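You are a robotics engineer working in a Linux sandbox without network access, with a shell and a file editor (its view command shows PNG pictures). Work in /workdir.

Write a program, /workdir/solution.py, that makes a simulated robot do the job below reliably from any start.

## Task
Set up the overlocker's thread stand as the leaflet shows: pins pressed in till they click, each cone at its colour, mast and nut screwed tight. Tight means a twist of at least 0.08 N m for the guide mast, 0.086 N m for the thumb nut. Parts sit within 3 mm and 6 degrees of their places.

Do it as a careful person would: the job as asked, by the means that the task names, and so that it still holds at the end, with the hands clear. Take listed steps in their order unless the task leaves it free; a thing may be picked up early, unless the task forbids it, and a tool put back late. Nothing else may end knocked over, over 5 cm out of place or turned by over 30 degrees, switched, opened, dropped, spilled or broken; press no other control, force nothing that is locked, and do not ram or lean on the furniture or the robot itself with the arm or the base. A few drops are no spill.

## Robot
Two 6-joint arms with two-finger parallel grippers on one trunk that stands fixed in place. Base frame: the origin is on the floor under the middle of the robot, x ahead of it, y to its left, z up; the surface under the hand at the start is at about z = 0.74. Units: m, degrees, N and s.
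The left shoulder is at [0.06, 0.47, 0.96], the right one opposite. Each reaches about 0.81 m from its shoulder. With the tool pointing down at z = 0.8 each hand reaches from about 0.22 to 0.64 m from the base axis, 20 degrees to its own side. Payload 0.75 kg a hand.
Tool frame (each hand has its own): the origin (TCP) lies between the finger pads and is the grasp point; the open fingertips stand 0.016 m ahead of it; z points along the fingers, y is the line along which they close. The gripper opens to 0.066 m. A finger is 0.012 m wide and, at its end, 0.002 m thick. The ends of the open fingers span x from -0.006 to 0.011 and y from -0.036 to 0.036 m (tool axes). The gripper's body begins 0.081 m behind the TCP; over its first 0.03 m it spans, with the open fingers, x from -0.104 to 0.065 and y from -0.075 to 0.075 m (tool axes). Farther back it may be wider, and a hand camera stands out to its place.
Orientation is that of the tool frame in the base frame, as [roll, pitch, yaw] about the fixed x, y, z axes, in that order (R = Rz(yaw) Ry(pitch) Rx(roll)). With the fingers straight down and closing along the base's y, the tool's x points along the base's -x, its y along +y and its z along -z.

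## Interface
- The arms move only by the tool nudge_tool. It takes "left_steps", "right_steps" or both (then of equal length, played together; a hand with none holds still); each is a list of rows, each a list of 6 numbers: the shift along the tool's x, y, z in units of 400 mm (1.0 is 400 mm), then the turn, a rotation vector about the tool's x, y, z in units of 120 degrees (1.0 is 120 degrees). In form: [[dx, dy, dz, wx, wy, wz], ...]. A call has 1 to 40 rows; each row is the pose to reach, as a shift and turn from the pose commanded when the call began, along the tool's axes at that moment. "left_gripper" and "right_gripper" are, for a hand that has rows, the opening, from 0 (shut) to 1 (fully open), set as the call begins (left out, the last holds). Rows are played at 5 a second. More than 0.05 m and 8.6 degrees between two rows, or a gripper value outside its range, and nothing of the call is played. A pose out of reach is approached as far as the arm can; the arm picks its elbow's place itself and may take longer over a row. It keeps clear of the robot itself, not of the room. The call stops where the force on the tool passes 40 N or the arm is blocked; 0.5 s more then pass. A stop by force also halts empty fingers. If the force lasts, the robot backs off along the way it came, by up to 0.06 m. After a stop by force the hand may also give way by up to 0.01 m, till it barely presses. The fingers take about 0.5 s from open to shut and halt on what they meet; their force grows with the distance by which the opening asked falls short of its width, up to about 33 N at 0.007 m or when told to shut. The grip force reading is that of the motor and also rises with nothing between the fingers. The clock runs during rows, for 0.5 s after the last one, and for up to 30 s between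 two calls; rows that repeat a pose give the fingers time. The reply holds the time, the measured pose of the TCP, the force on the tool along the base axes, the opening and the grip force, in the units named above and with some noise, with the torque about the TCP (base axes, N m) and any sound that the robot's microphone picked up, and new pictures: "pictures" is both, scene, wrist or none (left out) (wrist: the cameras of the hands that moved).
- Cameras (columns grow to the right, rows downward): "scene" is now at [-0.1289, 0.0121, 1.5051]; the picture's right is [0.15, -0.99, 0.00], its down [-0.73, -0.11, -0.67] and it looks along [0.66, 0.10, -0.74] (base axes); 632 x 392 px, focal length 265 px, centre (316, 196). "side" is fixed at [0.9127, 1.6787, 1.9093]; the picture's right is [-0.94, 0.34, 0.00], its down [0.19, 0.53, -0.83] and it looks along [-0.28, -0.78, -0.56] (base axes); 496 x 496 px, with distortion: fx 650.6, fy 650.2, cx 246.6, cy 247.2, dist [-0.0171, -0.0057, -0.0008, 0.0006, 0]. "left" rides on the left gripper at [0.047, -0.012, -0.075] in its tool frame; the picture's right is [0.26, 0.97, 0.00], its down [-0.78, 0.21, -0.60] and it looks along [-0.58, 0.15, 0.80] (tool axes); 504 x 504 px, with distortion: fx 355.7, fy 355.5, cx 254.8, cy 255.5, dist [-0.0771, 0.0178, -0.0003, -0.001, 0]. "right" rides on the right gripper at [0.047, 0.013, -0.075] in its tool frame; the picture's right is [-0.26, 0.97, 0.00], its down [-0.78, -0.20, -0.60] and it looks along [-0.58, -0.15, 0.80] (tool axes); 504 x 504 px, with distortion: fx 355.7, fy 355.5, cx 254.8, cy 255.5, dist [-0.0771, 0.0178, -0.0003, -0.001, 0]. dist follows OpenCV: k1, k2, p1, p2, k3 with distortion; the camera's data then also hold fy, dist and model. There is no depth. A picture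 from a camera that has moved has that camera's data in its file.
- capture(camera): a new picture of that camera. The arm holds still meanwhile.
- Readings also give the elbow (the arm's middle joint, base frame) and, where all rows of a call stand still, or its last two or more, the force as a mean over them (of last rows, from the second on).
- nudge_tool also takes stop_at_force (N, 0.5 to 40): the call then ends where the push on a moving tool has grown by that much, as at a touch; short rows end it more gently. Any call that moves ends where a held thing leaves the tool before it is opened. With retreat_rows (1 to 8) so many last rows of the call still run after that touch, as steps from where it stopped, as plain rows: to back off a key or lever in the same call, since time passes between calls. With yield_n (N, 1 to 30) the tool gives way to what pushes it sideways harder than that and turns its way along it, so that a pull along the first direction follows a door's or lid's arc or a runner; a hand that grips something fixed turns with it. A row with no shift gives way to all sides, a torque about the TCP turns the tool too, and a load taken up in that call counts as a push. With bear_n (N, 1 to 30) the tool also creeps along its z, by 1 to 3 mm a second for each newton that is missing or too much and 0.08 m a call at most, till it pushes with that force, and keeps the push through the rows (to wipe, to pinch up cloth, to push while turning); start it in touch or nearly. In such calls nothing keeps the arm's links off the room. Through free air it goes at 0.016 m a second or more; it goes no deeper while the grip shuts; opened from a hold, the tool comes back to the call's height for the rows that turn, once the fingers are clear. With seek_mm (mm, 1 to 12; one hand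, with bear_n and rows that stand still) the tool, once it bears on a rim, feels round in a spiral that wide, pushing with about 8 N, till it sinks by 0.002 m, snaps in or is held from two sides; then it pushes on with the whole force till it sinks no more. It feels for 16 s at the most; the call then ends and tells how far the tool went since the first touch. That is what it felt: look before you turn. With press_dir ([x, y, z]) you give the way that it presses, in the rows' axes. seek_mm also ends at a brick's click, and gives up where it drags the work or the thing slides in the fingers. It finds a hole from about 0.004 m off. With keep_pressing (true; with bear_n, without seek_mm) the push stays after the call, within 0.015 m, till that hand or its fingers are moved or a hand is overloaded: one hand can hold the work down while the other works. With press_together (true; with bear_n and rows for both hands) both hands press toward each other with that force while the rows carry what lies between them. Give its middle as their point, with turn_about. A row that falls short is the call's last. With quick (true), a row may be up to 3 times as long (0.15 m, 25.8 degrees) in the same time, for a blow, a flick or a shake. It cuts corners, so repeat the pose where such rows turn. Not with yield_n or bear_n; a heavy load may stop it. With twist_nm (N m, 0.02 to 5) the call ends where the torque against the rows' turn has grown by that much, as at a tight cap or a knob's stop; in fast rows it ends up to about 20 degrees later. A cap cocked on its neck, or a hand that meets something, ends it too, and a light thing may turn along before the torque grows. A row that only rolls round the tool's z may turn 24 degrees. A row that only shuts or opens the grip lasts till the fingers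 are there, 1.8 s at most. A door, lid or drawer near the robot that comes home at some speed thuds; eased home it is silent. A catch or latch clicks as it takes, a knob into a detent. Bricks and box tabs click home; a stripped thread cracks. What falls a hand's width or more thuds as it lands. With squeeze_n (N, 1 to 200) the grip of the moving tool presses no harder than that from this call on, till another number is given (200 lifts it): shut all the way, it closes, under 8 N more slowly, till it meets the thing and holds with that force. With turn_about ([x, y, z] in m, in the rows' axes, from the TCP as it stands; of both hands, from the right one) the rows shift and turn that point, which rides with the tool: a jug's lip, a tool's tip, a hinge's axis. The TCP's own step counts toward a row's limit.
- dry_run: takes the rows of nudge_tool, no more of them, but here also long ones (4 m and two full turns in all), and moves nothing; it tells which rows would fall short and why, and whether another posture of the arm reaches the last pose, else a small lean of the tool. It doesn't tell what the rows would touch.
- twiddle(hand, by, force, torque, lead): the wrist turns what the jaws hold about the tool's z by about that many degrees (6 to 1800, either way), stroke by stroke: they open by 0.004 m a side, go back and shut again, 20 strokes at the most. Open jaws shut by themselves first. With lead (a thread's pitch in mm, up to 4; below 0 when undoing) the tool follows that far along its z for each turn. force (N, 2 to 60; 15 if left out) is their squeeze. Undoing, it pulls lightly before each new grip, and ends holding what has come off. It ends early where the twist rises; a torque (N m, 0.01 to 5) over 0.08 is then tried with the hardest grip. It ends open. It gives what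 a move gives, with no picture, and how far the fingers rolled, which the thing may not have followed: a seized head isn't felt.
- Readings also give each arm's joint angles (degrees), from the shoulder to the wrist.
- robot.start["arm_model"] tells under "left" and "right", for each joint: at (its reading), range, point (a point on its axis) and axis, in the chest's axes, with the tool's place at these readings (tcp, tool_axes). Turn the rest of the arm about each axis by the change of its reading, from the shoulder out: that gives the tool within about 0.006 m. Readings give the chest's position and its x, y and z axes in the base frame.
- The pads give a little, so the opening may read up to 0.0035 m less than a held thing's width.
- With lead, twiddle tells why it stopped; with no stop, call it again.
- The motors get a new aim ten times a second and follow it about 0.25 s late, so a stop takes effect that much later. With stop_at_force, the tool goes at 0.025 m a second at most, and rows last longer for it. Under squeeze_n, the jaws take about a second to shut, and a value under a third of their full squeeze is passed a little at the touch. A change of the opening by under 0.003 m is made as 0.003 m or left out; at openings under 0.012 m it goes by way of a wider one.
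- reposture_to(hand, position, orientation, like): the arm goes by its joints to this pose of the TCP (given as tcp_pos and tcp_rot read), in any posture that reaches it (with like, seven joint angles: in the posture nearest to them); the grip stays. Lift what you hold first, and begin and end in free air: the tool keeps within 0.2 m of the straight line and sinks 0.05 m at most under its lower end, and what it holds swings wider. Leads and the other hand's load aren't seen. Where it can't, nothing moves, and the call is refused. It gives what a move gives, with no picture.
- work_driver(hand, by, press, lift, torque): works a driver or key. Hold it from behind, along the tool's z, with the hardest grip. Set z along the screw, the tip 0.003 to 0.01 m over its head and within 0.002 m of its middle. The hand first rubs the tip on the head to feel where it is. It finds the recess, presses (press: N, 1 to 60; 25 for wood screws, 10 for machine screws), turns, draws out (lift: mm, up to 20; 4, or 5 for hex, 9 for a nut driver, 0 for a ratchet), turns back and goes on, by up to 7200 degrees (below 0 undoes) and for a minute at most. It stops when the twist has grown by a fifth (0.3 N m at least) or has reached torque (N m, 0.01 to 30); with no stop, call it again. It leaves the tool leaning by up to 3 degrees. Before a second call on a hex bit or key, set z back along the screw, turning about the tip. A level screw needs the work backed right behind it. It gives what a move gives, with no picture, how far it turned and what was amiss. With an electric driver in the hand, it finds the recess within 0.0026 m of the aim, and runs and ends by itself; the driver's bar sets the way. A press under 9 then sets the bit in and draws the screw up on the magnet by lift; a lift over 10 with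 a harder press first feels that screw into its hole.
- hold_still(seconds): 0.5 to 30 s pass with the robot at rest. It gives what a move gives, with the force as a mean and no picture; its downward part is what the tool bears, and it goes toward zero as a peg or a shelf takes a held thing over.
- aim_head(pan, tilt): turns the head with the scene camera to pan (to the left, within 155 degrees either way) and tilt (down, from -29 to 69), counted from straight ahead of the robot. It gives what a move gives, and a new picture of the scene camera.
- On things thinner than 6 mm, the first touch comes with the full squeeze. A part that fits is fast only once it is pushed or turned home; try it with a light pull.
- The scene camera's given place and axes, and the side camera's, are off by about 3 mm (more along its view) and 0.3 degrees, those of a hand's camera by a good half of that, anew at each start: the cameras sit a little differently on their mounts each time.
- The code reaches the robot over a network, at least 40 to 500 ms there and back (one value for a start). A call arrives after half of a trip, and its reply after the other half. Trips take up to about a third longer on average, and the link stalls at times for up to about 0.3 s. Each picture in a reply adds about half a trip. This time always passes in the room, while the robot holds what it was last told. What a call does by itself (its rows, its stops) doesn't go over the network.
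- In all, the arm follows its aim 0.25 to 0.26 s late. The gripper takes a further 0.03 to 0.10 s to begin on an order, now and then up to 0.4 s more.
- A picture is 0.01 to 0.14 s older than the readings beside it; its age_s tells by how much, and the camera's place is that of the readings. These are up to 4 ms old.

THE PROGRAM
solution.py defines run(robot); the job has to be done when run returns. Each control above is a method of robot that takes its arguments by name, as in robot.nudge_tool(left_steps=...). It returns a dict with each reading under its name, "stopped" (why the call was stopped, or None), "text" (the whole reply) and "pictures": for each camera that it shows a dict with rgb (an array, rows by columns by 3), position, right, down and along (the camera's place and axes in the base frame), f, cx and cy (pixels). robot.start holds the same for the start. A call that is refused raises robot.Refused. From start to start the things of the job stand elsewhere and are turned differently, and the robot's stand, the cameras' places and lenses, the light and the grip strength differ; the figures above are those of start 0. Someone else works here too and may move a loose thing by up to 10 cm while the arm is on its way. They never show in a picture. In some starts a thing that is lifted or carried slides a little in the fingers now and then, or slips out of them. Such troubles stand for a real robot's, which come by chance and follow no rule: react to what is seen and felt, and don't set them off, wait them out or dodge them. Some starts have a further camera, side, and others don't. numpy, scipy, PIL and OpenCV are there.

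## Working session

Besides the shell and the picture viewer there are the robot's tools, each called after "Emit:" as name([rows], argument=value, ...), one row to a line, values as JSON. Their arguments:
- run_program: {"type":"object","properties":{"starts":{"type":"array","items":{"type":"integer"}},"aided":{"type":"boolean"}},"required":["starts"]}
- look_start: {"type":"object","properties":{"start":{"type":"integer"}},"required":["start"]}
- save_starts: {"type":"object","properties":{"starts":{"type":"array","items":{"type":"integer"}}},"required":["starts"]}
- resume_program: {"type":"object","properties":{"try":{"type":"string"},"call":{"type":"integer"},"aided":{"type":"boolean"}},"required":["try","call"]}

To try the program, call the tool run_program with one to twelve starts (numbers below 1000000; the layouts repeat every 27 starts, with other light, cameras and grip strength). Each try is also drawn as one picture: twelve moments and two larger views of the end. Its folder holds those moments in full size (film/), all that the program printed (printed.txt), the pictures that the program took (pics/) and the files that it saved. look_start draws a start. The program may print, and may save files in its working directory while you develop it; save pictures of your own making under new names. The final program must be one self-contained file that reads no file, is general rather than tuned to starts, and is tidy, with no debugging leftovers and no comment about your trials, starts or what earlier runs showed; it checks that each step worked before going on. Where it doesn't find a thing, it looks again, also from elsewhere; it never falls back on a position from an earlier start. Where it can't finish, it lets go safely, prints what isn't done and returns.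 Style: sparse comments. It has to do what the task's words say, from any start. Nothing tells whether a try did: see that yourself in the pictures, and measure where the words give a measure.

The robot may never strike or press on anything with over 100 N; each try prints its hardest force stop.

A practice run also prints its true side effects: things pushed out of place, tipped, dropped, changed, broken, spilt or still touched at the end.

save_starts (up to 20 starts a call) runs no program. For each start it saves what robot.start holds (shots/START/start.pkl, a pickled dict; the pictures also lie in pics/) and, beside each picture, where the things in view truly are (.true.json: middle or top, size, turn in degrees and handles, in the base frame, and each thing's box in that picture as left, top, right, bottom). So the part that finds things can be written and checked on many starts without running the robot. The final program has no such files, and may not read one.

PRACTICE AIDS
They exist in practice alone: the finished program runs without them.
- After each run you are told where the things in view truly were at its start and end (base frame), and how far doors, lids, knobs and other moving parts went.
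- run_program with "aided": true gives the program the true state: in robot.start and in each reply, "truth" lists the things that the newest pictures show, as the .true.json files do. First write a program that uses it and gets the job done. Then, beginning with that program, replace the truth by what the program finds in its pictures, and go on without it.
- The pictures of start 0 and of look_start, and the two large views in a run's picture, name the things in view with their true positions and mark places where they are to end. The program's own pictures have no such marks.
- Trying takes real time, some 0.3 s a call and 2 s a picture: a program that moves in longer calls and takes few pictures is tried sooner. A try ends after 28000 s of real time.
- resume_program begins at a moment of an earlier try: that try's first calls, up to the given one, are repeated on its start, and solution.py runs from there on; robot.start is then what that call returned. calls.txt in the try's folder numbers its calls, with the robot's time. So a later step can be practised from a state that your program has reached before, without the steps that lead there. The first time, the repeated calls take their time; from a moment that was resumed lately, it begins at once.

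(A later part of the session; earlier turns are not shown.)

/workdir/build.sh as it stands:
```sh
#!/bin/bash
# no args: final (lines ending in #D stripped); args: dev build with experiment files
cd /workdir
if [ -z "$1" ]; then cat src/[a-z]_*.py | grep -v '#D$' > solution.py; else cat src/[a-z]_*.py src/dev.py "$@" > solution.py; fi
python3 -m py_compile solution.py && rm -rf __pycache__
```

Emit:
run_program(starts=[0,9,13,20], aided=true)

```text
start 0: the program ran to its end; ended at 465 s after 187 calls; force stops 0; side effects: none; picture: runs/075_start0/film.png
truly, at the start (base frame, m): stand base middle [0.416, 0.091, 0.756], turned -89.0 degrees; cone holder middle [0.255, 0.361, 0.757], turned 75.0 degrees; overlock cone middle [0.638, -0.231, 0.792], turned 67.0 degrees; cone holder middle [0.59, 0.125, 0.757], turned -62.0 degrees; overlock cone middle [0.37, -0.193, 0.792], turned -140.0 degrees; cone holder middle [0.271, 0.171, 0.757], turned -123.0 degrees; overlock cone middle [0.393, -0.352, 0.792], turned 162.0 degrees; cone holder middle [0.264, -0.054, 0.757], turned 76.0 degrees; overlock cone middle [0.516, -0.202, 0.792], turned 60.0 degrees; thread guide middle [0.368, 0.443, 0.753], turned -85.0 degrees; spool pin middle [0.52, 0.47, 0.791], turned -62.0 degrees; spool pin middle [0.539, 0.435, 0.791], turned -62.0 degrees; spool pin middle [0.557, 0.399, 0.791], turned -62.0 degrees; spool pin middle [0.576, 0.364, 0.791], turned -62.0 degrees; guide mast middle [0.598, 0.322, 0.858], turned -62.0 degrees; thumb nut middle [0.274, -0.198, 0.75], turned 167.0 degrees
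truly, at the end (base frame, m): stand base middle [0.416, 0.091, 0.756], turned -89.0 degrees; cone holder middle [0.255, 0.361, 0.757], turned 75.0 degrees; overlock cone middle [0.638, -0.231, 0.792], turned 67.0 degrees; cone holder middle [0.578, 0.204, 0.757], turned -7.0 degrees; overlock cone middle [0.37, -0.193, 0.792], turned -140.0 degrees; cone holder middle [0.271, 0.171, 0.757], turned -123.0 degrees; overlock cone middle [0.393, -0.352, 0.792], turned 162.0 degrees; cone holder middle [0.264, -0.054, 0.757], turned 76.0 degrees; overlock cone middle [0.516, -0.202, 0.792], turned 60.0 degrees; thread guide middle [0.368, 0.443, 0.753], turned -85.0 degrees; spool pin middle [0.52, 0.47, 0.791], turned -62.0 degrees; spool pin middle [0.539, 0.435, 0.791], turned -62.0 degrees; spool pin middle [0.557, 0.399, 0.791], turned -62.0 degrees; spool pin middle [0.576, 0.364, 0.791], turned -62.0 degrees; guide mast middle [0.598, 0.322, 0.858], turned -62.0 degrees; thumb nut middle [0.274, -0.198, 0.75], turned 167.0 degrees

start 9: the program ran to its end; ended at 440 s after 172 calls; force stops 0; side effects: none; picture: runs/075_start9/film.png
truly, at the start (base frame, m): stand base middle [0.542, 0.031, 0.756], turned -83.0 degrees; cone holder middle [0.347, 0.198, 0.757], turned -145.0 degrees; overlock cone middle [0.697, -0.258, 0.792], turned 100.0 degrees; cone holder middle [0.344, 0.0, 0.757], turned -110.0 degrees; overlock cone middle [0.47, -0.213, 0.792], turned -68.0 degrees; cone holder middle [0.386, -0.101, 0.757], turned 59.0 degrees; overlock cone middle [0.399, -0.37, 0.792], turned -133.0 degrees; cone holder middle [0.363, -0.232, 0.757], turned 156.0 degrees; overlock cone middle [0.588, -0.269, 0.792], turned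 -177.0 degrees; thread guide middle [0.323, 0.386, 0.746], turned 98.0 degrees; spool pin middle [0.654, 0.437, 0.791], turned -102.0 degrees; spool pin middle [0.646, 0.398, 0.791], turned -102.0 degrees; spool pin middle [0.637, 0.358, 0.791], turned -102.0 degrees; spool pin middle [0.629, 0.319, 0.791], turned -102.0 degrees; guide mast middle [0.619, 0.272, 0.858], turned -102.0 degrees; thumb nut middle [0.306, -0.111, 0.75], turned -54.0 degrees
truly, at the end (base frame, m): stand base middle [0.542, 0.031, 0.756], turned -83.0 degrees; cone holder middle [0.342, 0.173, 0.757], turned -45.0 degrees; overlock cone middle [0.697, -0.258, 0.792], turned 100.0 degrees; cone holder middle [0.344, 0.0, 0.757], turned -110.0 degrees; overlock cone middle [0.47, -0.213, 0.792], turned -68.0 degrees; cone holder middle [0.386, -0.101, 0.757], turned 59.0 degrees; overlock cone middle [0.399, -0.37, 0.792], turned -133.0 degrees; cone holder middle [0.363, -0.232, 0.757], turned 156.0 degrees; overlock cone middle [0.588, -0.269, 0.792], turned -177.0 degrees; thread guide middle [0.323, 0.386, 0.746], turned 98.0 degrees; spool pin middle [0.654, 0.437, 0.791], turned -102.0 degrees; spool pin middle [0.646, 0.398, 0.791], turned -102.0 degrees; spool pin middle [0.637, 0.358, 0.791], turned -102.0 degrees; spool pin middle [0.629, 0.319, 0.791], turned -102.0 degrees; guide mast middle [0.619, 0.272, 0.858], turned -102.0 degrees; thumb nut middle [0.306, -0.111, 0.75], turned -54.0 degrees

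start 13: the program ran to its end; ended at 459 s after 177 calls; force stops 0; side effects: none; picture: runs/075_start13/film.png
truly, at the start (base frame, m): stand base middle [0.524, -0.017, 0.756], turned -158.0 degrees; cone holder middle [0.331, 0.265, 0.757], turned -47.0 degrees; overlock cone middle [0.729, -0.409, 0.792], turned 77.0 degrees; cone holder middle [0.304, 0.168, 0.757], turned 82.0 degrees; overlock cone middle [0.431, -0.199, 0.792], turned -82.0 degrees; cone holder middle [0.288, -0.022, 0.757], turned 10.0 degrees; overlock cone middle [0.532, -0.451, 0.792], turned 95.0 degrees; cone holder middle [0.394, -0.333, 0.757], turned -152.0 degrees; overlock cone middle [0.595, -0.248, 0.792], turned 12.0 degrees; thread guide middle [0.446, 0.252, 0.758], turned -96.0 degrees; spool pin middle [0.556, 0.323, 0.791], turned -90.0 degrees; spool pin middle [0.555, 0.283, 0.791], turned -90.0 degrees; spool pin middle [0.555, 0.243, 0.791], turned -90.0 degrees; spool pin middle [0.555, 0.203, 0.791], turned -90.0 degrees; guide mast middle [0.554, 0.155, 0.858], turned -90.0 degrees; thumb nut middle [0.316, -0.28, 0.75], turned 122.0 degrees
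truly, at the end (base frame, m): stand base middle [0.524, -0.017, 0.756], turned -158.0 degrees; cone holder middle [0.331, 0.265, 0.757], turned -47.0 degrees; overlock cone middle [0.729, -0.409, 0.792], turned 77.0 degrees; cone holder middle [0.329, 0.151, 0.757], turned -94.0 degrees; overlock cone middle [0.431, -0.199, 0.792], turned -82.0 degrees; cone holder middle [0.288, -0.022, 0.757], turned 10.0 degrees; overlock cone middle [0.532, -0.451, 0.792], turned 95.0 degrees; cone holder middle [0.394, -0.333, 0.757], turned -152.0 degrees; overlock cone middle [0.595, -0.248, 0.792], turned 12.0 degrees; thread guide middle [0.446, 0.252, 0.758], turned -96.0 degrees; spool pin middle [0.556, 0.323, 0.791], turned -90.0 degrees; spool pin middle [0.555, 0.283, 0.791], turned -90.0 degrees; spool pin middle [0.555, 0.243, 0.791], turned -90.0 degrees; spool pin middle [0.555, 0.203, 0.791], turned -90.0 degrees; guide mast middle [0.554, 0.155, 0.858], turned -90.0 degrees; thumb nut middle [0.316, -0.28, 0.75], turned 122.0 degrees

start 20: the program ran to its end; ended at 80 s after 24 calls; force stops 0; side effects: none; picture: runs/075_start20/film.png
truly, at the start (base frame, m): stand base middle [0.441, 0.149, 0.756], turned 170.0 degrees; cone holder middle [0.378, -0.043, 0.757], turned 78.0 degrees; overlock cone middle [0.468, -0.247, 0.792], turned -65.0 degrees; cone holder middle [0.274, -0.027, 0.757], turned 142.0 degrees; overlock cone middle [0.451, -0.143, 0.792], turned -101.0 degrees; cone holder middle [0.562, -0.024, 0.757], turned 16.0 degrees; overlock cone middle [0.357, -0.264, 0.792], turned 129.0 degrees; cone holder middle [0.371, -0.136, 0.757], turned -177.0 degrees; overlock cone middle [0.572, -0.133, 0.792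], turned 16.0 degrees; thread guide middle [0.316, 0.492, 0.748], turned 45.0 degrees; spool pin middle [0.616, 0.477, 0.791], turned -114.0 degrees; spool pin middle [0.6, 0.441, 0.791], turned -114.0 degrees; spool pin middle [0.583, 0.404, 0.791], turned -114.0 degrees; spool pin middle [0.567, 0.368, 0.791], turned -114.0 degrees; guide mast middle [0.547, 0.324, 0.858], turned -114.0 degrees; thumb nut middle [0.296, -0.106, 0.75], turned -125.0 degrees
truly, at the end (base frame, m): stand base middle [0.441, 0.149, 0.756], turned 170.0 degrees; cone holder middle [0.378, -0.043, 0.757], turned 78.0 degrees; overlock cone middle [0.468, -0.247, 0.792], turned -65.0 degrees; cone holder middle [0.299, 0.042, 0.757], turned 145.0 degrees; overlock cone middle [0.451, -0.143, 0.792], turned -101.0 degrees; cone holder middle [0.562, -0.024, 0.757], turned 16.0 degrees; overlock cone middle [0.357, -0.264, 0.792], turned 129.0 degrees; cone holder middle [0.371, -0.136, 0.757], turned -177.0 degrees; overlock cone middle [0.572, -0.133, 0.792], turned 16.0 degrees; thread guide middle [0.316, 0.492, 0.748], turned 45.0 degrees; spool pin middle [0.616, 0.477, 0.791], turned -114.0 degrees; spool pin middle [0.6, 0.441, 0.791], turned -114.0 degrees; spool pin middle [0.583, 0.404, 0.791], turned -114.0 degrees; spool pin middle [0.567, 0.368, 0.791], turned -114.0 degrees; guide mast middle [0.547, 0.324, 0.858], turned -114.0 degrees; thumb nut middle [0.296, -0.106, 0.75], turned -125.0 degrees
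EXC
```

```bash
cd /workdir; for s in 0 9 13 20; do echo "== $s"; grep -E "^(FLIP|STEP|TROUBLE|tip|  tipped|  gripped|END|GIVE|DONE|Trace|[A-Za-z]*Error|.*Trouble:)" runs/075_start$s/out.txt | cut -c1-260; done; tail -12 runs/075_start20/out.txt | cut -c1-200
```

```text
== 0
FLIP1 3.1923978381844265
  gripped 0.0369 15.6 [-0.5   0.44 -0.16]
FLIP2 1.9802899048656712
  gripped 0.0543 12.3 [-1.25  1.48 -3.01]
FLIPPED [([0.255, 0.361, 0.757], 0), ([0.51, 0.161, 0.762], 110), ([0.271, 0.171, 0.757], 0), ([0.264, -0.054, 0.757], 0)]
STEP stand the holder up
tip 17.3 left 80 [ 0.21 -0.68 -0.7 ]
  gripped 0.0552 12.3 [ 1.18 -1.45  1.4 ]
  tipped (5, np.float64(0.07), array([ 26.55, -18.34,  -0.02]), 'T:-0.4,-19.8,z5.0,tilt110/0.0')
TROUBLE stand the holder up : the holder has not come to stand @ tip_up 138
STEP stand the holder up
tip 8.5 left 45 [ 0.55  0.16 -0.82]
  gripped 0.0366 13.2 [-0.19 -0.7  -1.02]
  tipped (30, np.float64(0.59), array([8.89, 9.29, 0.35]), 'T:-3.4,-1.3,z-0.3,tilt0/0.0')
END [('cone holder', [0.255, 0.361, 0.757], 75.0, 0), ('cone holder', [0.578, 0.204, 0.757], -7.0, 0), ('cone holder', [0.271, 0.171, 0.757], -123.0, 0), ('cone holder', [0.264, -0.054, 0.757], 76.0, 0)]
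== 9
FLIP1 2.1097888177654722
  gripped 0.0367 13.2 [ 0.01  0.58 -0.58]
FLIP2 0.44777246694693706
  gripped 0.0551 13.0 [ 0.16 -0.64 -1.09]
FLIPPED [([0.332, 0.146, 0.757], 180), ([0.344, 0.0, 0.757], 0), ([0.386, -0.101, 0.757], 0), ([0.363, -0.232, 0.757], 0)]
STEP stand the holder up
tip 16.3 left 80 [ 0.34  0.61 -0.72]
  gripped 0.0547 13.2 [-0.39  1.64 -1.36]
  tipped (7, np.float64(0.1), array([-2.52, 21.44, -0.02]), 'T:13.6,21.6,z5.0,tilt110/0.0')
TROUBLE stand the holder up : the holder has not come to stand @ tip_up 126
STEP stand the holder up
tip 1.6 left 15 [-0.35 -0.56 -0.75]
  gripped 0.0374 13.5 [-0.13 -0.72 -0.07]
  tipped (65, np.float64(0.97), array([-2.63,  2.07,  0.12]), 'T:1.1,0.7,z-0.1,tilt0/0.0')
END [('cone holder', [0.342, 0.173, 0.757], -45.0, 0), ('cone holder', [0.344, 0.0, 0.757], -110.0, 0), ('cone holder', [0.386, -0.101, 0.757], 59.0, 0), ('cone holder', [0.363, -0.232, 0.757], 156.0, 0)]
== 13
FLIP1 2.229811980544741
  gripped 0.037 12.5 [0.29 0.48 0.29]
FLIP2 0.4904853230455171
  gripped 0.0536 12.2 [ 0.74 -1.51  0.32]
FLIPPED [([0.331, 0.265, 0.757], 0), ([0.31, 0.167, 0.757], 180), ([0.288, -0.022, 0.757], 0), ([0.394, -0.333, 0.757], 0)]
STEP stand the holder up
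tip 17.6 left 80 [-0.24 -0.67 -0.7 ]
  gripped 0.0534 12.1 [ 0.6  -0.56 -0.73]
  tipped (6, np.float64(0.09), array([ 6.77, 18.23, -0.25]), 'T:6.6,22.3,z4.3,tilt110/0.0')
TROUBLE stand the holder up : the holder has not come to stand @ tip_up 130
STEP stand the holder up
tip 2.5 left 25 [-0.11 -0.48 -0.87]
  gripped 0.0366 12.5 [-1.04 -0.43  0.13]
  tipped (62, np.float64(0.93), array([ 8.39,  9.4 , -0.32]), 'T:-1.1,-2.1,z0.3,tilt0/0.0')
END [('cone holder', [0.331, 0.265, 0.757], -47.0, 0), ('cone holder', [0.329, 0.151, 0.757], -94.0, 0), ('cone holder', [0.288, -0.022, 0.757], 10.0, 0), ('cone holder', [0.394, -0.333, 0.757], -152.0, 0)]
== 20
FLIP1 2.7314782621325913
Traceback (most recent call last):
sol.Trouble: the holder is not where it was
    J = Job(robot); J.first_look(); flip(J); checkpoint(J, 'flipped')
                                    ~~~~^^^
  File "solution.py", line 2460, in flip
    say('FLIP1', cost); J.pick(arm, part, grip)
                        ~~~~~~^^^^^^^^^^^^^^^^^
  File "solution.py", line 1690, in pick
    self.grasp(arm, part, grip, how.squeeze)
    ~~~~~~~~~~^^^^^^^^^^^^^^^^^^^^^^^^^^^^^^
  File "solution.py", line 1674, in grasp
    raise Trouble(f"the {part} is not where it was")
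sol.Trouble: the holder is not where it was
```

```bash
cd /workdir && cp -r src bak/src_075 && sed -i 's/Clumsy.plan = dict(.*/Clumsy.plan = dict(holder=r.integers(1, 9), cone=r.integers(1, 9), guide=1, nut=1)/' tools/j5.py && ./build.sh tools/j5.py && tail -6 solution.py; rm -f runs/075_*/k*.pkl; df -h /workdir | tail -1
```

```text
def main(robot):
    J = Job(robot) if not robot.start['clock'] > 1 else resume(robot)
    r = Clumsy.rng = np.random.default_rng(int(abs(sum(robot.start['left_joint angles']) + sum(robot.start['right_joint angles'])) * 10))
    Clumsy.plan = dict(holder=r.integers(1, 9), cone=r.integers(1, 9), guide=1, nut=1)
    say('PLAN', Clumsy.plan)
    loop(J, limit=5); judge(J); J.leave()
/dev/vda        252G   16G   66G  20% /
```

Emit:
run_program(starts=[91,92,93,94,95,96,97,98], aided=true)

```text
start 91: the program ran to its end; ended at 1363 s after 451 calls; force stops 0; side effects: none; picture: runs/076_start91/film.png
truly, at the start (base frame, m): stand base middle [0.541, -0.009, 0.756], turned 68.0 degrees; cone holder middle [0.33, 0.243, 0.757], turned -134.0 degrees; overlock cone middle [0.687, -0.324, 0.792], turned 54.0 degrees; cone holder middle [0.371, 0.136, 0.757], turned 94.0 degrees; overlock cone middle [0.428, -0.237, 0.792], turned -50.0 degrees; cone holder middle [0.348, -0.002, 0.757], turned -115.0 degrees; overlock cone middle [0.512, -0.342, 0.792], turned -32.0 degrees; cone holder middle [0.354, -0.128, 0.757], turned 49.0 degrees; overlock cone middle [0.555, -0.24, 0.792], turned 149.0 degrees; thread guide middle [0.413, 0.485, 0.748], turned -43.0 degrees; spool pin middle [0.65, 0.449, 0.791], turned -109.0 degrees; spool pin middle [0.637, 0.411, 0.791], turned -109.0 degrees; spool pin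 middle [0.624, 0.373, 0.791], turned -109.0 degrees; spool pin middle [0.611, 0.336, 0.791], turned -109.0 degrees; guide mast middle [0.595, 0.29, 0.858], turned -109.0 degrees; thumb nut middle [0.342, -0.211, 0.75], turned -140.0 degrees
truly, at the end (base frame, m): stand base middle [0.434, 0.087, 0.756], turned 45.0 degrees; cone holder middle [0.33, 0.243, 0.757], turned -134.0 degrees; overlock cone middle [0.687, -0.324, 0.792], turned 54.0 degrees; cone holder middle [0.3, 0.111, 0.757], turned 82.0 degrees; overlock cone middle [0.428, -0.237, 0.792], turned -50.0 degrees; cone holder middle [0.551, -0.537, 0.757], turned 173.0 degrees; overlock cone middle [0.512, -0.342, 0.792], turned -32.0 degrees; cone holder middle [0.354, -0.128, 0.757], turned 49.0 degrees; overlock cone middle [0.555, -0.24, 0.792], turned 149.0 degrees; thread guide middle [0.417, 0.491, 0.748], turned -41.0 degrees; spool pin middle [0.651, 0.463, 0.791], turned -118.0 degrees; spool pin middle [0.633, 0.427, 0.791], turned -118.0 degrees; spool pin middle [0.614, 0.392, 0.791], turned -118.0 degrees; spool pin middle [0.595, 0.357, 0.791], turned -118.0 degrees; guide mast middle [0.404, 0.116, 0.87], turned -132.0 degrees; thumb nut middle [0.342, -0.211, 0.75], turned -140.0 degrees

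start 92: the program ran to its end; ended at 2531 s after 1135 calls; force stops 0; side effects: none; picture: runs/076_start92/film.png
truly, at the start (base frame, m): stand base middle [0.487, -0.054, 0.756], turned -59.0 degrees; cone holder middle [0.282, 0.112, 0.757], turned 36.0 degrees; overlock cone middle [0.486, -0.335, 0.792], turned 128.0 degrees; cone holder middle [0.27, -0.013, 0.757], turned 134.0 degrees; overlock cone middle [0.4, -0.3, 0.792], turned -90.0 degrees; cone holder middle [0.305, -0.124, 0.757], turned -30.0 degrees; overlock cone middle [0.386, -0.476, 0.792], turned -64.0 degrees; cone holder middle [0.288, -0.228, 0.757], turned -60.0 degrees; overlock cone middle [0.616, -0.339, 0.792], turned -73.0 degrees; thread guide middle [0.275, 0.305, 0.746], turned -92.0 degrees; spool pin middle [0.576, 0.346, 0.791], turned -113.0 degrees; spool pin middle [0.561, 0.31, 0.791], turned -113.0 degrees; spool pin middle [0.545, 0.273, 0.791], turned -113.0 degrees; spool pin middle [0.529, 0.236, 0.791], turned -113.0 degrees; guide mast middle [0.51, 0.192, 0.858], turned -113.0 degrees; thumb nut middle [0.39, -0.382, 0.75], turned 155.0 degrees
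truly, at the end (base frame, m): stand base middle [0.364, 0.052, 0.756], turned -32.0 degrees; overlock cone middle [0.265, 0.096, 0.814], turned 116.0 degrees; overlock cone middle [0.325, 0.058, 0.814], turned 3.0 degrees; cone holder middle [0.387, 0.019, 0.775], turned -86.0 degrees; overlock cone middle [0.388, 0.021, 0.814], turned -145.0 degrees; cone holder middle [0.447, -0.019, 0.775], turned -128.0 degrees; overlock cone middle [0.447, -0.019, 0.814], turned 7.0 degrees; thread guide middle [0.372, 0.065, 0.964], turned -32.0 degrees; guide mast middle [0.386, 0.088, 0.87], turned -133.0 degrees; thumb nut middle [0.386, 0.088, 0.98], turned -43.0 degrees; guide rest middle [0.379, 0.255, 0.746], turned -90.0 degrees

start 93: the program ran to its end; ended at 4236 s after 1708 calls; force stops 0; side effects: none; picture: runs/076_start93/film.png
truly, at the start (base frame, m): stand base middle [0.457, 0.004, 0.756], turned -88.0 degrees; cone holder middle [0.597, -0.088, 0.757], turned 97.0 degrees; overlock cone middle [0.634, -0.341, 0.792], turned 76.0 degrees; cone holder middle [0.31, -0.025, 0.757], turned -128.0 degrees; overlock cone middle [0.434, -0.208, 0.792], turned -113.0 degrees; cone holder middle [0.339, -0.185, 0.757], turned -101.0 degrees; overlock cone middle [0.443, -0.367, 0.792], turned -41.0 degrees; cone holder middle [0.336, 0.169, 0.757], turned 98.0 degrees; overlock cone middle [0.581, -0.205, 0.792], turned 162.0 degrees; thread guide middle [0.394, 0.371, 0.75], turned 141.0 degrees; spool pin middle [0.635, 0.385, 0.791], turned -106.0 degrees; spool pin middle [0.624, 0.346, 0.791], turned -106.0 degrees; spool pin middle [0.613, 0.308, 0.791], turned -106.0 degrees; spool pin middle [0.602, 0.269, 0.791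], turned -106.0 degrees; guide mast middle [0.589, 0.223, 0.858], turned -106.0 degrees; thumb nut middle [0.386, -0.282, 0.75], turned -45.0 degrees
truly, at the end (base frame, m): stand base middle [0.365, 0.087, 0.756], turned -66.0 degrees; overlock cone middle [0.305, 0.178, 0.814], turned 45.0 degrees; overlock cone middle [0.337, 0.113, 0.814], turned -83.0 degrees; cone holder middle [0.306, 0.179, 0.775], turned -99.0 degrees; overlock cone middle [0.365, 0.047, 0.814], turned 116.0 degrees; overlock cone middle [0.395, -0.017, 0.814], turned -155.0 degrees; thread guide middle [0.379, 0.094, 0.962], turned -69.0 degrees; guide mast middle [0.404, 0.104, 0.87], turned -136.0 degrees; thumb nut middle [0.493, 0.141, 0.75], turned -155.0 degrees; guide rest middle [0.46, 0.332, 0.746], turned -95.0 degrees

start 94: the program ran to its end; ended at 2272 s after 922 calls; force stops 0; side effects: none; picture: runs/076_start94/film.png
truly, at the start (base frame, m): stand base middle [0.524, -0.017, 0.756], turned -158.0 degrees; cone holder middle [0.331, 0.265, 0.757], turned -47.0 degrees; overlock cone middle [0.729, -0.409, 0.792], turned 77.0 degrees; cone holder middle [0.304, 0.168, 0.757], turned 82.0 degrees; overlock cone middle [0.431, -0.199, 0.792], turned -82.0 degrees; cone holder middle [0.288, -0.022, 0.757], turned 10.0 degrees; overlock cone middle [0.532, -0.451, 0.792], turned 95.0 degrees; cone holder middle [0.394, -0.333, 0.757], turned -152.0 degrees; overlock cone middle [0.595, -0.248, 0.792], turned 12.0 degrees; thread guide middle [0.446, 0.252, 0.758], turned -96.0 degrees; spool pin middle [0.556, 0.323, 0.791], turned -90.0 degrees; spool pin middle [0.555, 0.283, 0.791], turned -90.0 degrees; spool pin middle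 [0.555, 0.243, 0.791], turned -90.0 degrees; spool pin middle [0.555, 0.203, 0.791], turned -90.0 degrees; guide mast middle [0.554, 0.155, 0.858], turned -90.0 degrees; thumb nut middle [0.316, -0.28, 0.75], turned 122.0 degrees
truly, at the end (base frame, m): stand base middle [0.406, -0.035, 0.756], turned -178.0 degrees; cone holder middle [0.442, -0.018, 0.775], turned 123.0 degrees; overlock cone middle [0.514, -0.015, 0.814], turned 128.0 degrees; cone holder middle [0.513, -0.016, 0.775], turned -72.0 degrees; overlock cone middle [0.441, -0.018, 0.814], turned -92.0 degrees; cone holder middle [0.297, -0.022, 0.775], turned -12.0 degrees; overlock cone middle [0.37, -0.019, 0.814], turned 148.0 degrees; cone holder middle [0.37, -0.02, 0.775], turned 17.0 degrees; overlock cone middle [0.298, -0.021, 0.814], turned 49.0 degrees; thread guide middle [0.499, 0.16, 0.779], turned -86.0 degrees; guide mast middle [0.407, -0.077, 0.87], turned -124.0 degrees; thumb nut middle [0.316, -0.28, 0.75], turned 122.0 degrees; guide rest middle [0.439, 0.253, 0.746], turned -96.0 degrees

start 95: the program ran to its end; ended at 2743 s after 1110 calls; force stops 0; side effects: cone knob on the floor; picture: runs/076_start95/film.png
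truly, at the start (base frame, m): stand base middle [0.502, 0.005, 0.756], turned -84.0 degrees; cone holder middle [0.325, 0.184, 0.757], turned 54.0 degrees; overlock cone middle [0.609, -0.455, 0.792], turned -59.0 degrees; cone holder middle [0.342, 0.336, 0.757], turned 156.0 degrees; overlock cone middle [0.36, -0.205, 0.792], turned -10.0 degrees; cone holder middle [0.326, 0.002, 0.757], turned 142.0 degrees; overlock cone middle [0.465, -0.364, 0.792], turned -58.0 degrees; cone holder middle [0.362, -0.115, 0.757], turned -171.0 degrees; overlock cone middle [0.632, -0.241, 0.792], turned -17.0 degrees; thread guide middle [0.466, 0.356, 0.758], turned -92.0 degrees; spool pin middle [0.592, 0.376, 0.791], turned -68.0 degrees; spool pin middle [0.607, 0.339, 0.791], turned -68.0 degrees; spool pin middle [0.622, 0.302, 0.791], turned -68.0 degrees; spool pin middle [0.638, 0.265, 0.791], turned -68.0 degrees; guide mast middle [0.656, 0.221, 0.858], turned -68.0 degrees; thumb nut middle [0.288, -0.186, 0.75], turned -70.0 degrees
truly, at the end (base frame, m): stand base middle [0.366, 0.063, 0.756], turned -54.0 degrees; cone holder middle [0.332, 0.082, 0.775], turned 159.0 degrees; overlock cone middle [0.291, 0.141, 0.814], turned 42.0 degrees; cone holder middle [0.291, 0.141, 0.775], turned 151.0 degrees; overlock cone middle [0.332, 0.082, 0.814], turned 103.0 degrees; cone holder middle [0.375, 0.024, 0.775], turned -148.0 degrees; overlock cone middle [0.375, 0.024, 0.814], turned -28.0 degrees; cone holder middle [0.416, -0.034, 0.775], turned 40.0 degrees; overlock cone middle [0.417, -0.034, 0.814], turned 26.0 degrees; thread guide middle [0.379, 0.071, 0.962], turned -54.0 degrees; guide mast middle [0.4, 0.087, 0.87], turned -110.0 degrees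; guide rest middle [0.457, 0.356, 0.746], turned -92.0 degrees

start 96: the program ran to its end; ended at 4136 s after 1478 calls; force stops 0; side effects: none; picture: runs/076_start96/film.png
truly, at the start (base frame, m): stand base middle [0.444, -0.056, 0.756], turned -2.0 degrees; cone holder middle [0.48, 0.072, 0.757], turned -180.0 degrees; overlock cone middle [0.435, -0.489, 0.792], turned -122.0 degrees; cone holder middle [0.549, -0.177, 0.757], turned -172.0 degrees; overlock cone middle [0.224, -0.149, 0.792], turned 150.0 degrees; cone holder middle [0.27, 0.093, 0.757], turned -87.0 degrees; overlock cone middle [0.321, -0.306, 0.792], turned 101.0 degrees; cone holder middle [0.213, 0.003, 0.757], turned -156.0 degrees; overlock cone middle [0.367, -0.202, 0.792], turned 18.0 degrees; thread guide middle [0.228, 0.274, 0.75], turned 111.0 degrees; spool pin middle [0.454, 0.318, 0.791], turned -86.0 degrees; spool pin middle [0.457, 0.278, 0.791], turned -86.0 degrees; spool pin middle [0.459, 0.238, 0.791], turned -86.0 degrees; spool pin middle [0.462, 0.198, 0.791], turned -86.0 degrees; guide mast middle [0.465, 0.15, 0.858], turned -86.0 degrees; thumb nut middle [0.229, -0.31, 0.75], turned -97.0 degrees
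truly, at the end (base frame, m): stand base middle [0.381, 0.022, 0.756], turned 17.0 degrees; cone holder middle [0.351, -0.004, 0.775], turned 115.0 degrees; overlock cone middle [0.282, -0.025, 0.814], turned -80.0 degrees; cone holder middle [0.42, 0.017, 0.775], turned -120.0 degrees; overlock cone middle [0.35, -0.003, 0.814], turned 1.0 degrees; cone holder middle [0.282, -0.026, 0.775], turned 1.0 degrees; overlock cone middle [0.421, 0.017, 0.814], turned 35.0 degrees; cone holder middle [0.488, 0.038, 0.775], turned -80.0 degrees; overlock cone middle [0.488, 0.038, 0.814], turned -142.0 degrees; thread guide middle [0.377, 0.036, 0.962], turned 19.0 degrees; guide mast middle [0.368, 0.062, 0.87], turned -94.0 degrees; thumb nut middle [0.295, -0.134, 0.75], turned -100.0 degrees; guide rest middle [0.329, 0.239, 0.746], turned -93.0 degrees

start 97: the program ran to its end; ended at 2843 s after 1267 calls; force stops 0; side effects: none; picture: runs/076_start97/film.png
truly, at the start (base frame, m): stand base middle [0.427, 0.038, 0.756], turned -96.0 degrees; cone holder middle [0.593, 0.111, 0.757], turned -45.0 degrees; overlock cone middle [0.597, -0.191, 0.792], turned -49.0 degrees; cone holder middle [0.275, -0.005, 0.757], turned -39.0 degrees; overlock cone middle [0.309, -0.191, 0.792], turned -124.0 degrees; cone holder middle [0.564, 0.006, 0.757], turned 163.0 degrees; overlock cone middle [0.434, -0.395, 0.792], turned 122.0 degrees; cone holder middle [0.304, -0.292, 0.757], turned 106.0 degrees; overlock cone middle [0.442, -0.186, 0.792], turned 84.0 degrees; thread guide middle [0.347, 0.4, 0.752], turned -118.0 degrees; spool pin middle [0.537, 0.41, 0.791], turned -78.0 degrees; spool pin middle [0.546, 0.371, 0.791],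 turned -78.0 degrees; spool pin middle [0.554, 0.332, 0.791], turned -78.0 degrees; spool pin middle [0.562, 0.293, 0.791], turned -78.0 degrees; guide mast middle [0.572, 0.246, 0.858], turned -78.0 degrees; thumb nut middle [0.431, -0.312, 0.75], turned -133.0 degrees
truly, at the end (base frame, m): stand base middle [0.374, 0.127, 0.756], turned -79.0 degrees; overlock cone middle [0.338, 0.23, 0.814], turned 4.0 degrees; overlock cone middle [0.352, 0.16, 0.814], turned 23.0 degrees; cone holder middle [0.378, 0.017, 0.775], turned 131.0 degrees; overlock cone middle [0.365, 0.09, 0.814], turned -65.0 degrees; overlock cone middle [0.378, 0.018, 0.814], turned 125.0 degrees; thread guide middle [0.388, 0.13, 0.964], turned -79.0 degrees; guide mast middle [0.415, 0.135, 0.87], turned -109.0 degrees; thumb nut middle [0.415, 0.135, 0.98], turned -152.0 degrees; guide rest middle [0.388, 0.396, 0.746], turned -97.0 degrees

start 98: the program ran to its end; ended at 2803 s after 1057 calls; force stops 0; side effects: cone knob on the floor; picture: runs/076_start98/film.png
truly, at the start (base frame, m): stand base middle [0.433, 0.009, 0.756], turned 92.0 degrees; cone holder middle [0.298, 0.023, 0.757], turned 159.0 degrees; overlock cone middle [0.5, -0.334, 0.792], turned -64.0 degrees; cone holder middle [0.284, 0.267, 0.757], turned -166.0 degrees; overlock cone middle [0.405, -0.239, 0.792], turned 121.0 degrees; cone holder middle [0.583, -0.029, 0.757], turned -165.0 degrees; overlock cone middle [0.308, -0.371, 0.792], turned -37.0 degrees; cone holder middle [0.61, -0.146, 0.757], turned -26.0 degrees; overlock cone middle [0.507, -0.236, 0.792], turned 14.0 degrees; thread guide middle [0.414, 0.355, 0.758], turned -91.0 degrees; spool pin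 middle [0.617, 0.321, 0.791], turned -97.0 degrees; spool pin middle [0.612, 0.282, 0.791], turned -97.0 degrees; spool pin middle [0.607, 0.242, 0.791], turned -97.0 degrees; spool pin middle [0.601, 0.202, 0.791], turned -97.0 degrees; guide mast middle [0.595, 0.155, 0.858], turned -97.0 degrees; thumb nut middle [0.266, -0.215, 0.75], turned -51.0 degrees
truly, at the end (base frame, m): stand base middle [0.355, 0.046, 0.756], turned 78.0 degrees; overlock cone middle [0.351, -0.063, 0.814], turned -32.0 degrees; cone holder middle [0.378, 0.077, 0.775], turned -62.0 degrees; overlock cone middle [0.365, 0.007, 0.814], turned 129.0 degrees; overlock cone middle [0.377, 0.077, 0.814], turned -70.0 degrees; cone holder middle [0.393, 0.148, 0.775], turned 65.0 degrees; overlock cone middle [0.394, 0.148, 0.814], turned 48.0 degrees; thread guide middle [0.34, 0.049, 0.962], turned 78.0 degrees; guide mast middle [0.314, 0.055, 0.87], turned -167.0 degrees; guide rest middle [0.406, 0.356, 0.746], turned -90.0 degrees
```

```bash
cd /workdir; ./build.sh; for s in 91 92 93 94 95 96 97 98; do echo "== $s"; grep -E "^(PLAN|DROP|TROUBLE|tip|  tipped|GIVE|DONE|Trace|[A-Za-z]*Error|.*Trouble:)" runs/076_start$s/out.txt | cut -c1-170; done
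```

```text
== 91
PLAN {'holder': np.int64(6), 'cone': np.int64(1), 'guide': 1, 'nut': 1}
TROUBLE put pin 1 of 4 in its place : the pin is not where it was @ mount/fetch/pick/grasp 230
TROUBLE put pin 1 of 4 in its place : the pin has slipped out of the fingers @ mount/fetch/pick/line/_dropping/follow/play/<genexpr>/send 272
TROUBLE put pin 1 of 4 in its place : the pin is not where it was @ mount/fetch/pick/grasp 306
TROUBLE put pin 1 of 4 in its place : the pin has slipped out of the fingers @ mount/fetch/pick/line/_dropping/follow/play/<genexpr>/send 353
TROUBLE put pin 1 of 4 in its place : the pin has slipped out of the fingers @ mount/fetch/pick/line/_dropping/follow/play/<genexpr>/send 399
TROUBLE put pin 1 of 4 in its place : a place is out of reach @ mount/fetch/pick/grasp/release/line 443
GIVEUP
== 92
PLAN {'holder': np.int64(8), 'cone': np.int64(2), 'guide': 1, 'nut': 1}
DROP green cone 9 32 [ 0.36 -0.19  0.82]
TROUBLE put cone 2 of 4 in its place : the green cone has slipped out of the fingers @ mount/thread/bring/move/_dropping/grip/send 633
DROP guide 7 24 [0.32 0.3  0.94]
TROUBLE put guide 1 of 1 in its place : the guide has slipped out of the fingers @ mount/thread/bring/move/_dropping/grip/send 822
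DROP nut 3 32 [ 0.37 -0.33  0.82]
TROUBLE put nut 1 of 1 in its place : the nut has slipped out of the fingers @ mount/thread/bring/move/_dropping/grip/send 909
DONE 2523.8
== 93
PLAN {'holder': np.int64(8), 'cone': np.int64(2), 'guide': 1, 'nut': 1}
TROUBLE put pin 3 of 4 in its place : the pin has slipped out of the fingers @ mount/fetch/pick/line/_dropping/follow/play/<genexpr>/send 281
TROUBLE put holder 1 of 4 in its place : the holder has slipped out of the fingers @ mount/fetch/pick/line/_dropping/follow/play/<genexpr>/send 399
DROP red cone 6 40 [ 0.44 -0.4   0.86]
TROUBLE put cone 2 of 4 in its place : the red cone has slipped out of the fingers @ mount/thread/bring/move/_dropping/grip/send 665
DROP guide 35 50 [0.35 0.26 1.03]
TROUBLE put guide 1 of 1 in its place : the guide has slipped out of the fingers @ mount/thread/bring/move/_dropping/grip/send 839
TROUBLE put guide 1 of 1 in its place : a guide is not to be seen @ mount/fetch 868
DROP nut 34 43 [ 0.42 -0.05  1.03]
TROUBLE put nut 1 of 1 in its place : the nut has slipped out of the fingers @ mount/thread/bring/move/_dropping/grip/send 954
TROUBLE put nut 1 of 1 in its place : the nut won't go into its place @ mount/thread 1118
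TROUBLE put nut 1 of 1 in its place : the nut is not where it was @ mount/fetch/pick/grasp 1151
TROUBLE put nut 1 of 1 in its place : the nut won't go into its place @ mount/thread 1317
TROUBLE put nut 1 of 1 in its place : the nut won't go into its place @ mount/thread 1502
TROUBLE put nut 1 of 1 in its place : the nut won't go into its place @ mount/thread 1690
GIVEUP
== 94
PLAN {'holder': np.int64(6), 'cone': np.int64(3), 'guide': 1, 'nut': 1}
DROP red cone 13 30 [ 0.36 -0.23  0.92]
TROUBLE put cone 3 of 4 in its place : the red cone has slipped out of the fingers @ mount/thread/bring/move/_dropping/grip/send 637
DROP guide 8 21 [0.49 0.17 0.89]
TROUBLE put guide 1 of 1 in its place : the guide has slipped out of the fingers @ mount/thread/bring/move/_dropping/grip/send 776
TROUBLE put guide 1 of 1 in its place : a guide is not to be seen @ mount/fetch 805
TROUBLE put guide 1 of 1 in its place : a guide is not to be seen @ mount/fetch 833
TROUBLE put guide 1 of 1 in its place : a guide is not to be seen @ mount/fetch 861
TROUBLE put guide 1 of 1 in its place : a guide is not to be seen @ mount/fetch 889
TROUBLE put guide 1 of 1 in its place : a guide is not to be seen @ mount/fetch 916
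GIVEUP
== 95
PLAN {'holder': np.int64(8), 'cone': np.int64(7), 'guide': 1, 'nut': 1}
TROUBLE put holder 4 of 4 in its place : the holder is not where it was @ mount/fetch/pick/grasp 617
DROP guide 2 22 [0.52 0.37 0.83]
TROUBLE put guide 1 of 1 in its place : the guide has slipped out of the fingers @ mount/thread/bring/move/_dropping/grip/send 859
DROP nut 19 32 [ 0.34 -0.02  0.98]
TROUBLE put nut 1 of 1 in its place : the nut has slipped out of the fingers @ mount/thread/bring/move/_dropping/grip/send 953
TROUBLE put nut 1 of 1 in its place : a nut is not to be seen @ mount/fetch 986
TROUBLE put nut 1 of 1 in its place : a nut is not to be seen @ mount/fetch 1015
TROUBLE put nut 1 of 1 in its place : a nut is not to be seen @ mount/fetch 1044
TROUBLE put nut 1 of 1 in its place : a nut is not to be seen @ mount/fetch 1075
TROUBLE put nut 1 of 1 in its place : a nut is not to be seen @ mount/fetch 1104
GIVEUP
== 96
PLAN {'holder': np.int64(2), 'cone': np.int64(1), 'guide': 1, 'nut': 1}
DROP holder 26 42 [0.32 0.14 1.02]
TROUBLE put holder 2 of 4 in its place : the holder has slipped out of the fingers @ mount/thread/bring/move/_dropping/grip/send 450
DROP blue cone 9 25 [ 0.42 -0.11  0.81]
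TROUBLE put cone 1 of 4 in its place : the blue cone has slipped out of the fingers @ mount/thread/bring/move/_dropping/grip/send 623
DROP guide 4 28 [0.21 0.28 0.87]
TROUBLE put guide 1 of 1 in its place : the guide has slipped out of the fingers @ mount/thread/bring/move/_dropping/grip/send 814
DROP nut 16 22 [ 0.36 -0.01  1.01]
TROUBLE put nut 1 of 1 in its place : the nut has slipped out of the fingers @ mount/thread/bring/move/_dropping/grip/send 891
TROUBLE put nut 1 of 1 in its place : the nut is not where it was @ mount/fetch/pick/grasp 917
TROUBLE put nut 1 of 1 in its place : the nut is not where it was @ mount/fetch/pick/grasp 941
TROUBLE put nut 1 of 1 in its place : the nut won't go into its place @ mount/thread 1096
tip inf left 45 None
TROUBLE stand the nut up : the fallen nut can't be taken up @ tip_up 1126
TROUBLE put nut 1 of 1 in its place : the nut won't go into its place @ mount/thread 1271
TROUBLE put nut 1 of 1 in its place : the nut won't go into its place @ mount/thread 1462
GIVEUP
== 97
PLAN {'holder': np.int64(2), 'cone': np.int64(6), 'guide': 1, 'nut': 1}
DROP holder 9 44 [ 0.31 -0.34  0.97]
TROUBLE put holder 2 of 4 in its place : the holder has slipped out of the fingers @ mount/thread/bring/move/_dropping/grip/send 375
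DROP guide 5 19 [0.4  0.41 0.88]
TROUBLE put guide 1 of 1 in its place : the guide has slipped out of the fingers @ mount/thread/bring/move/_dropping/grip/send 729
DROP nut 10 28 [ 0.29 -0.04  0.92]
TROUBLE put nut 1 of 1 in its place : the nut has slipped out of the fingers @ mount/thread/bring/move/_dropping/grip/send 835
TROUBLE put nut 1 of 1 in its place : the nut is not where it was @ mount/fetch/set_aside/pick/grasp 863
TROUBLE put nut 1 of 1 in its place : no nut can be taken to its place @ mount/fetch 885
TROUBLE put nut 1 of 1 in its place : the nut is not where it was @ mount/fetch/set_aside/pick/grasp 910
tip 0.6 right 5 [-0.39  0.36 -0.85]
  tipped (42, np.float64(0.63), array([-0.54, -0.4 ,  0.15]), 'T:-1.1,0.9,z-0.2,tilt0/0.0')
DONE 2839.7
== 98
PLAN {'holder': np.int64(8), 'cone': np.int64(8), 'guide': 1, 'nut': 1}
DROP guide 22 48 [0.36 0.29 0.97]
TROUBLE put guide 1 of 1 in its place : the guide has slipped out of the fingers @ mount/thread/bring/move/_dropping/grip/send 814
DROP nut 28 41 [ 0.27 -0.04  1.02]
TROUBLE put nut 1 of 1 in its place : the nut has slipped out of the fingers @ mount/thread/bring/move/_dropping/grip/send 897
TROUBLE put nut 1 of 1 in its place : a nut is not to be seen @ mount/fetch 929
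TROUBLE put nut 1 of 1 in its place : a nut is not to be seen @ mount/fetch 959
TROUBLE put nut 1 of 1 in its place : a nut is not to be seen @ mount/fetch 990
TROUBLE put nut 1 of 1 in its place : a nut is not to be seen @ mount/fetch 1021
TROUBLE put nut 1 of 1 in its place : a nut is not to be seen @ mount/fetch 1051
GIVEUP
```

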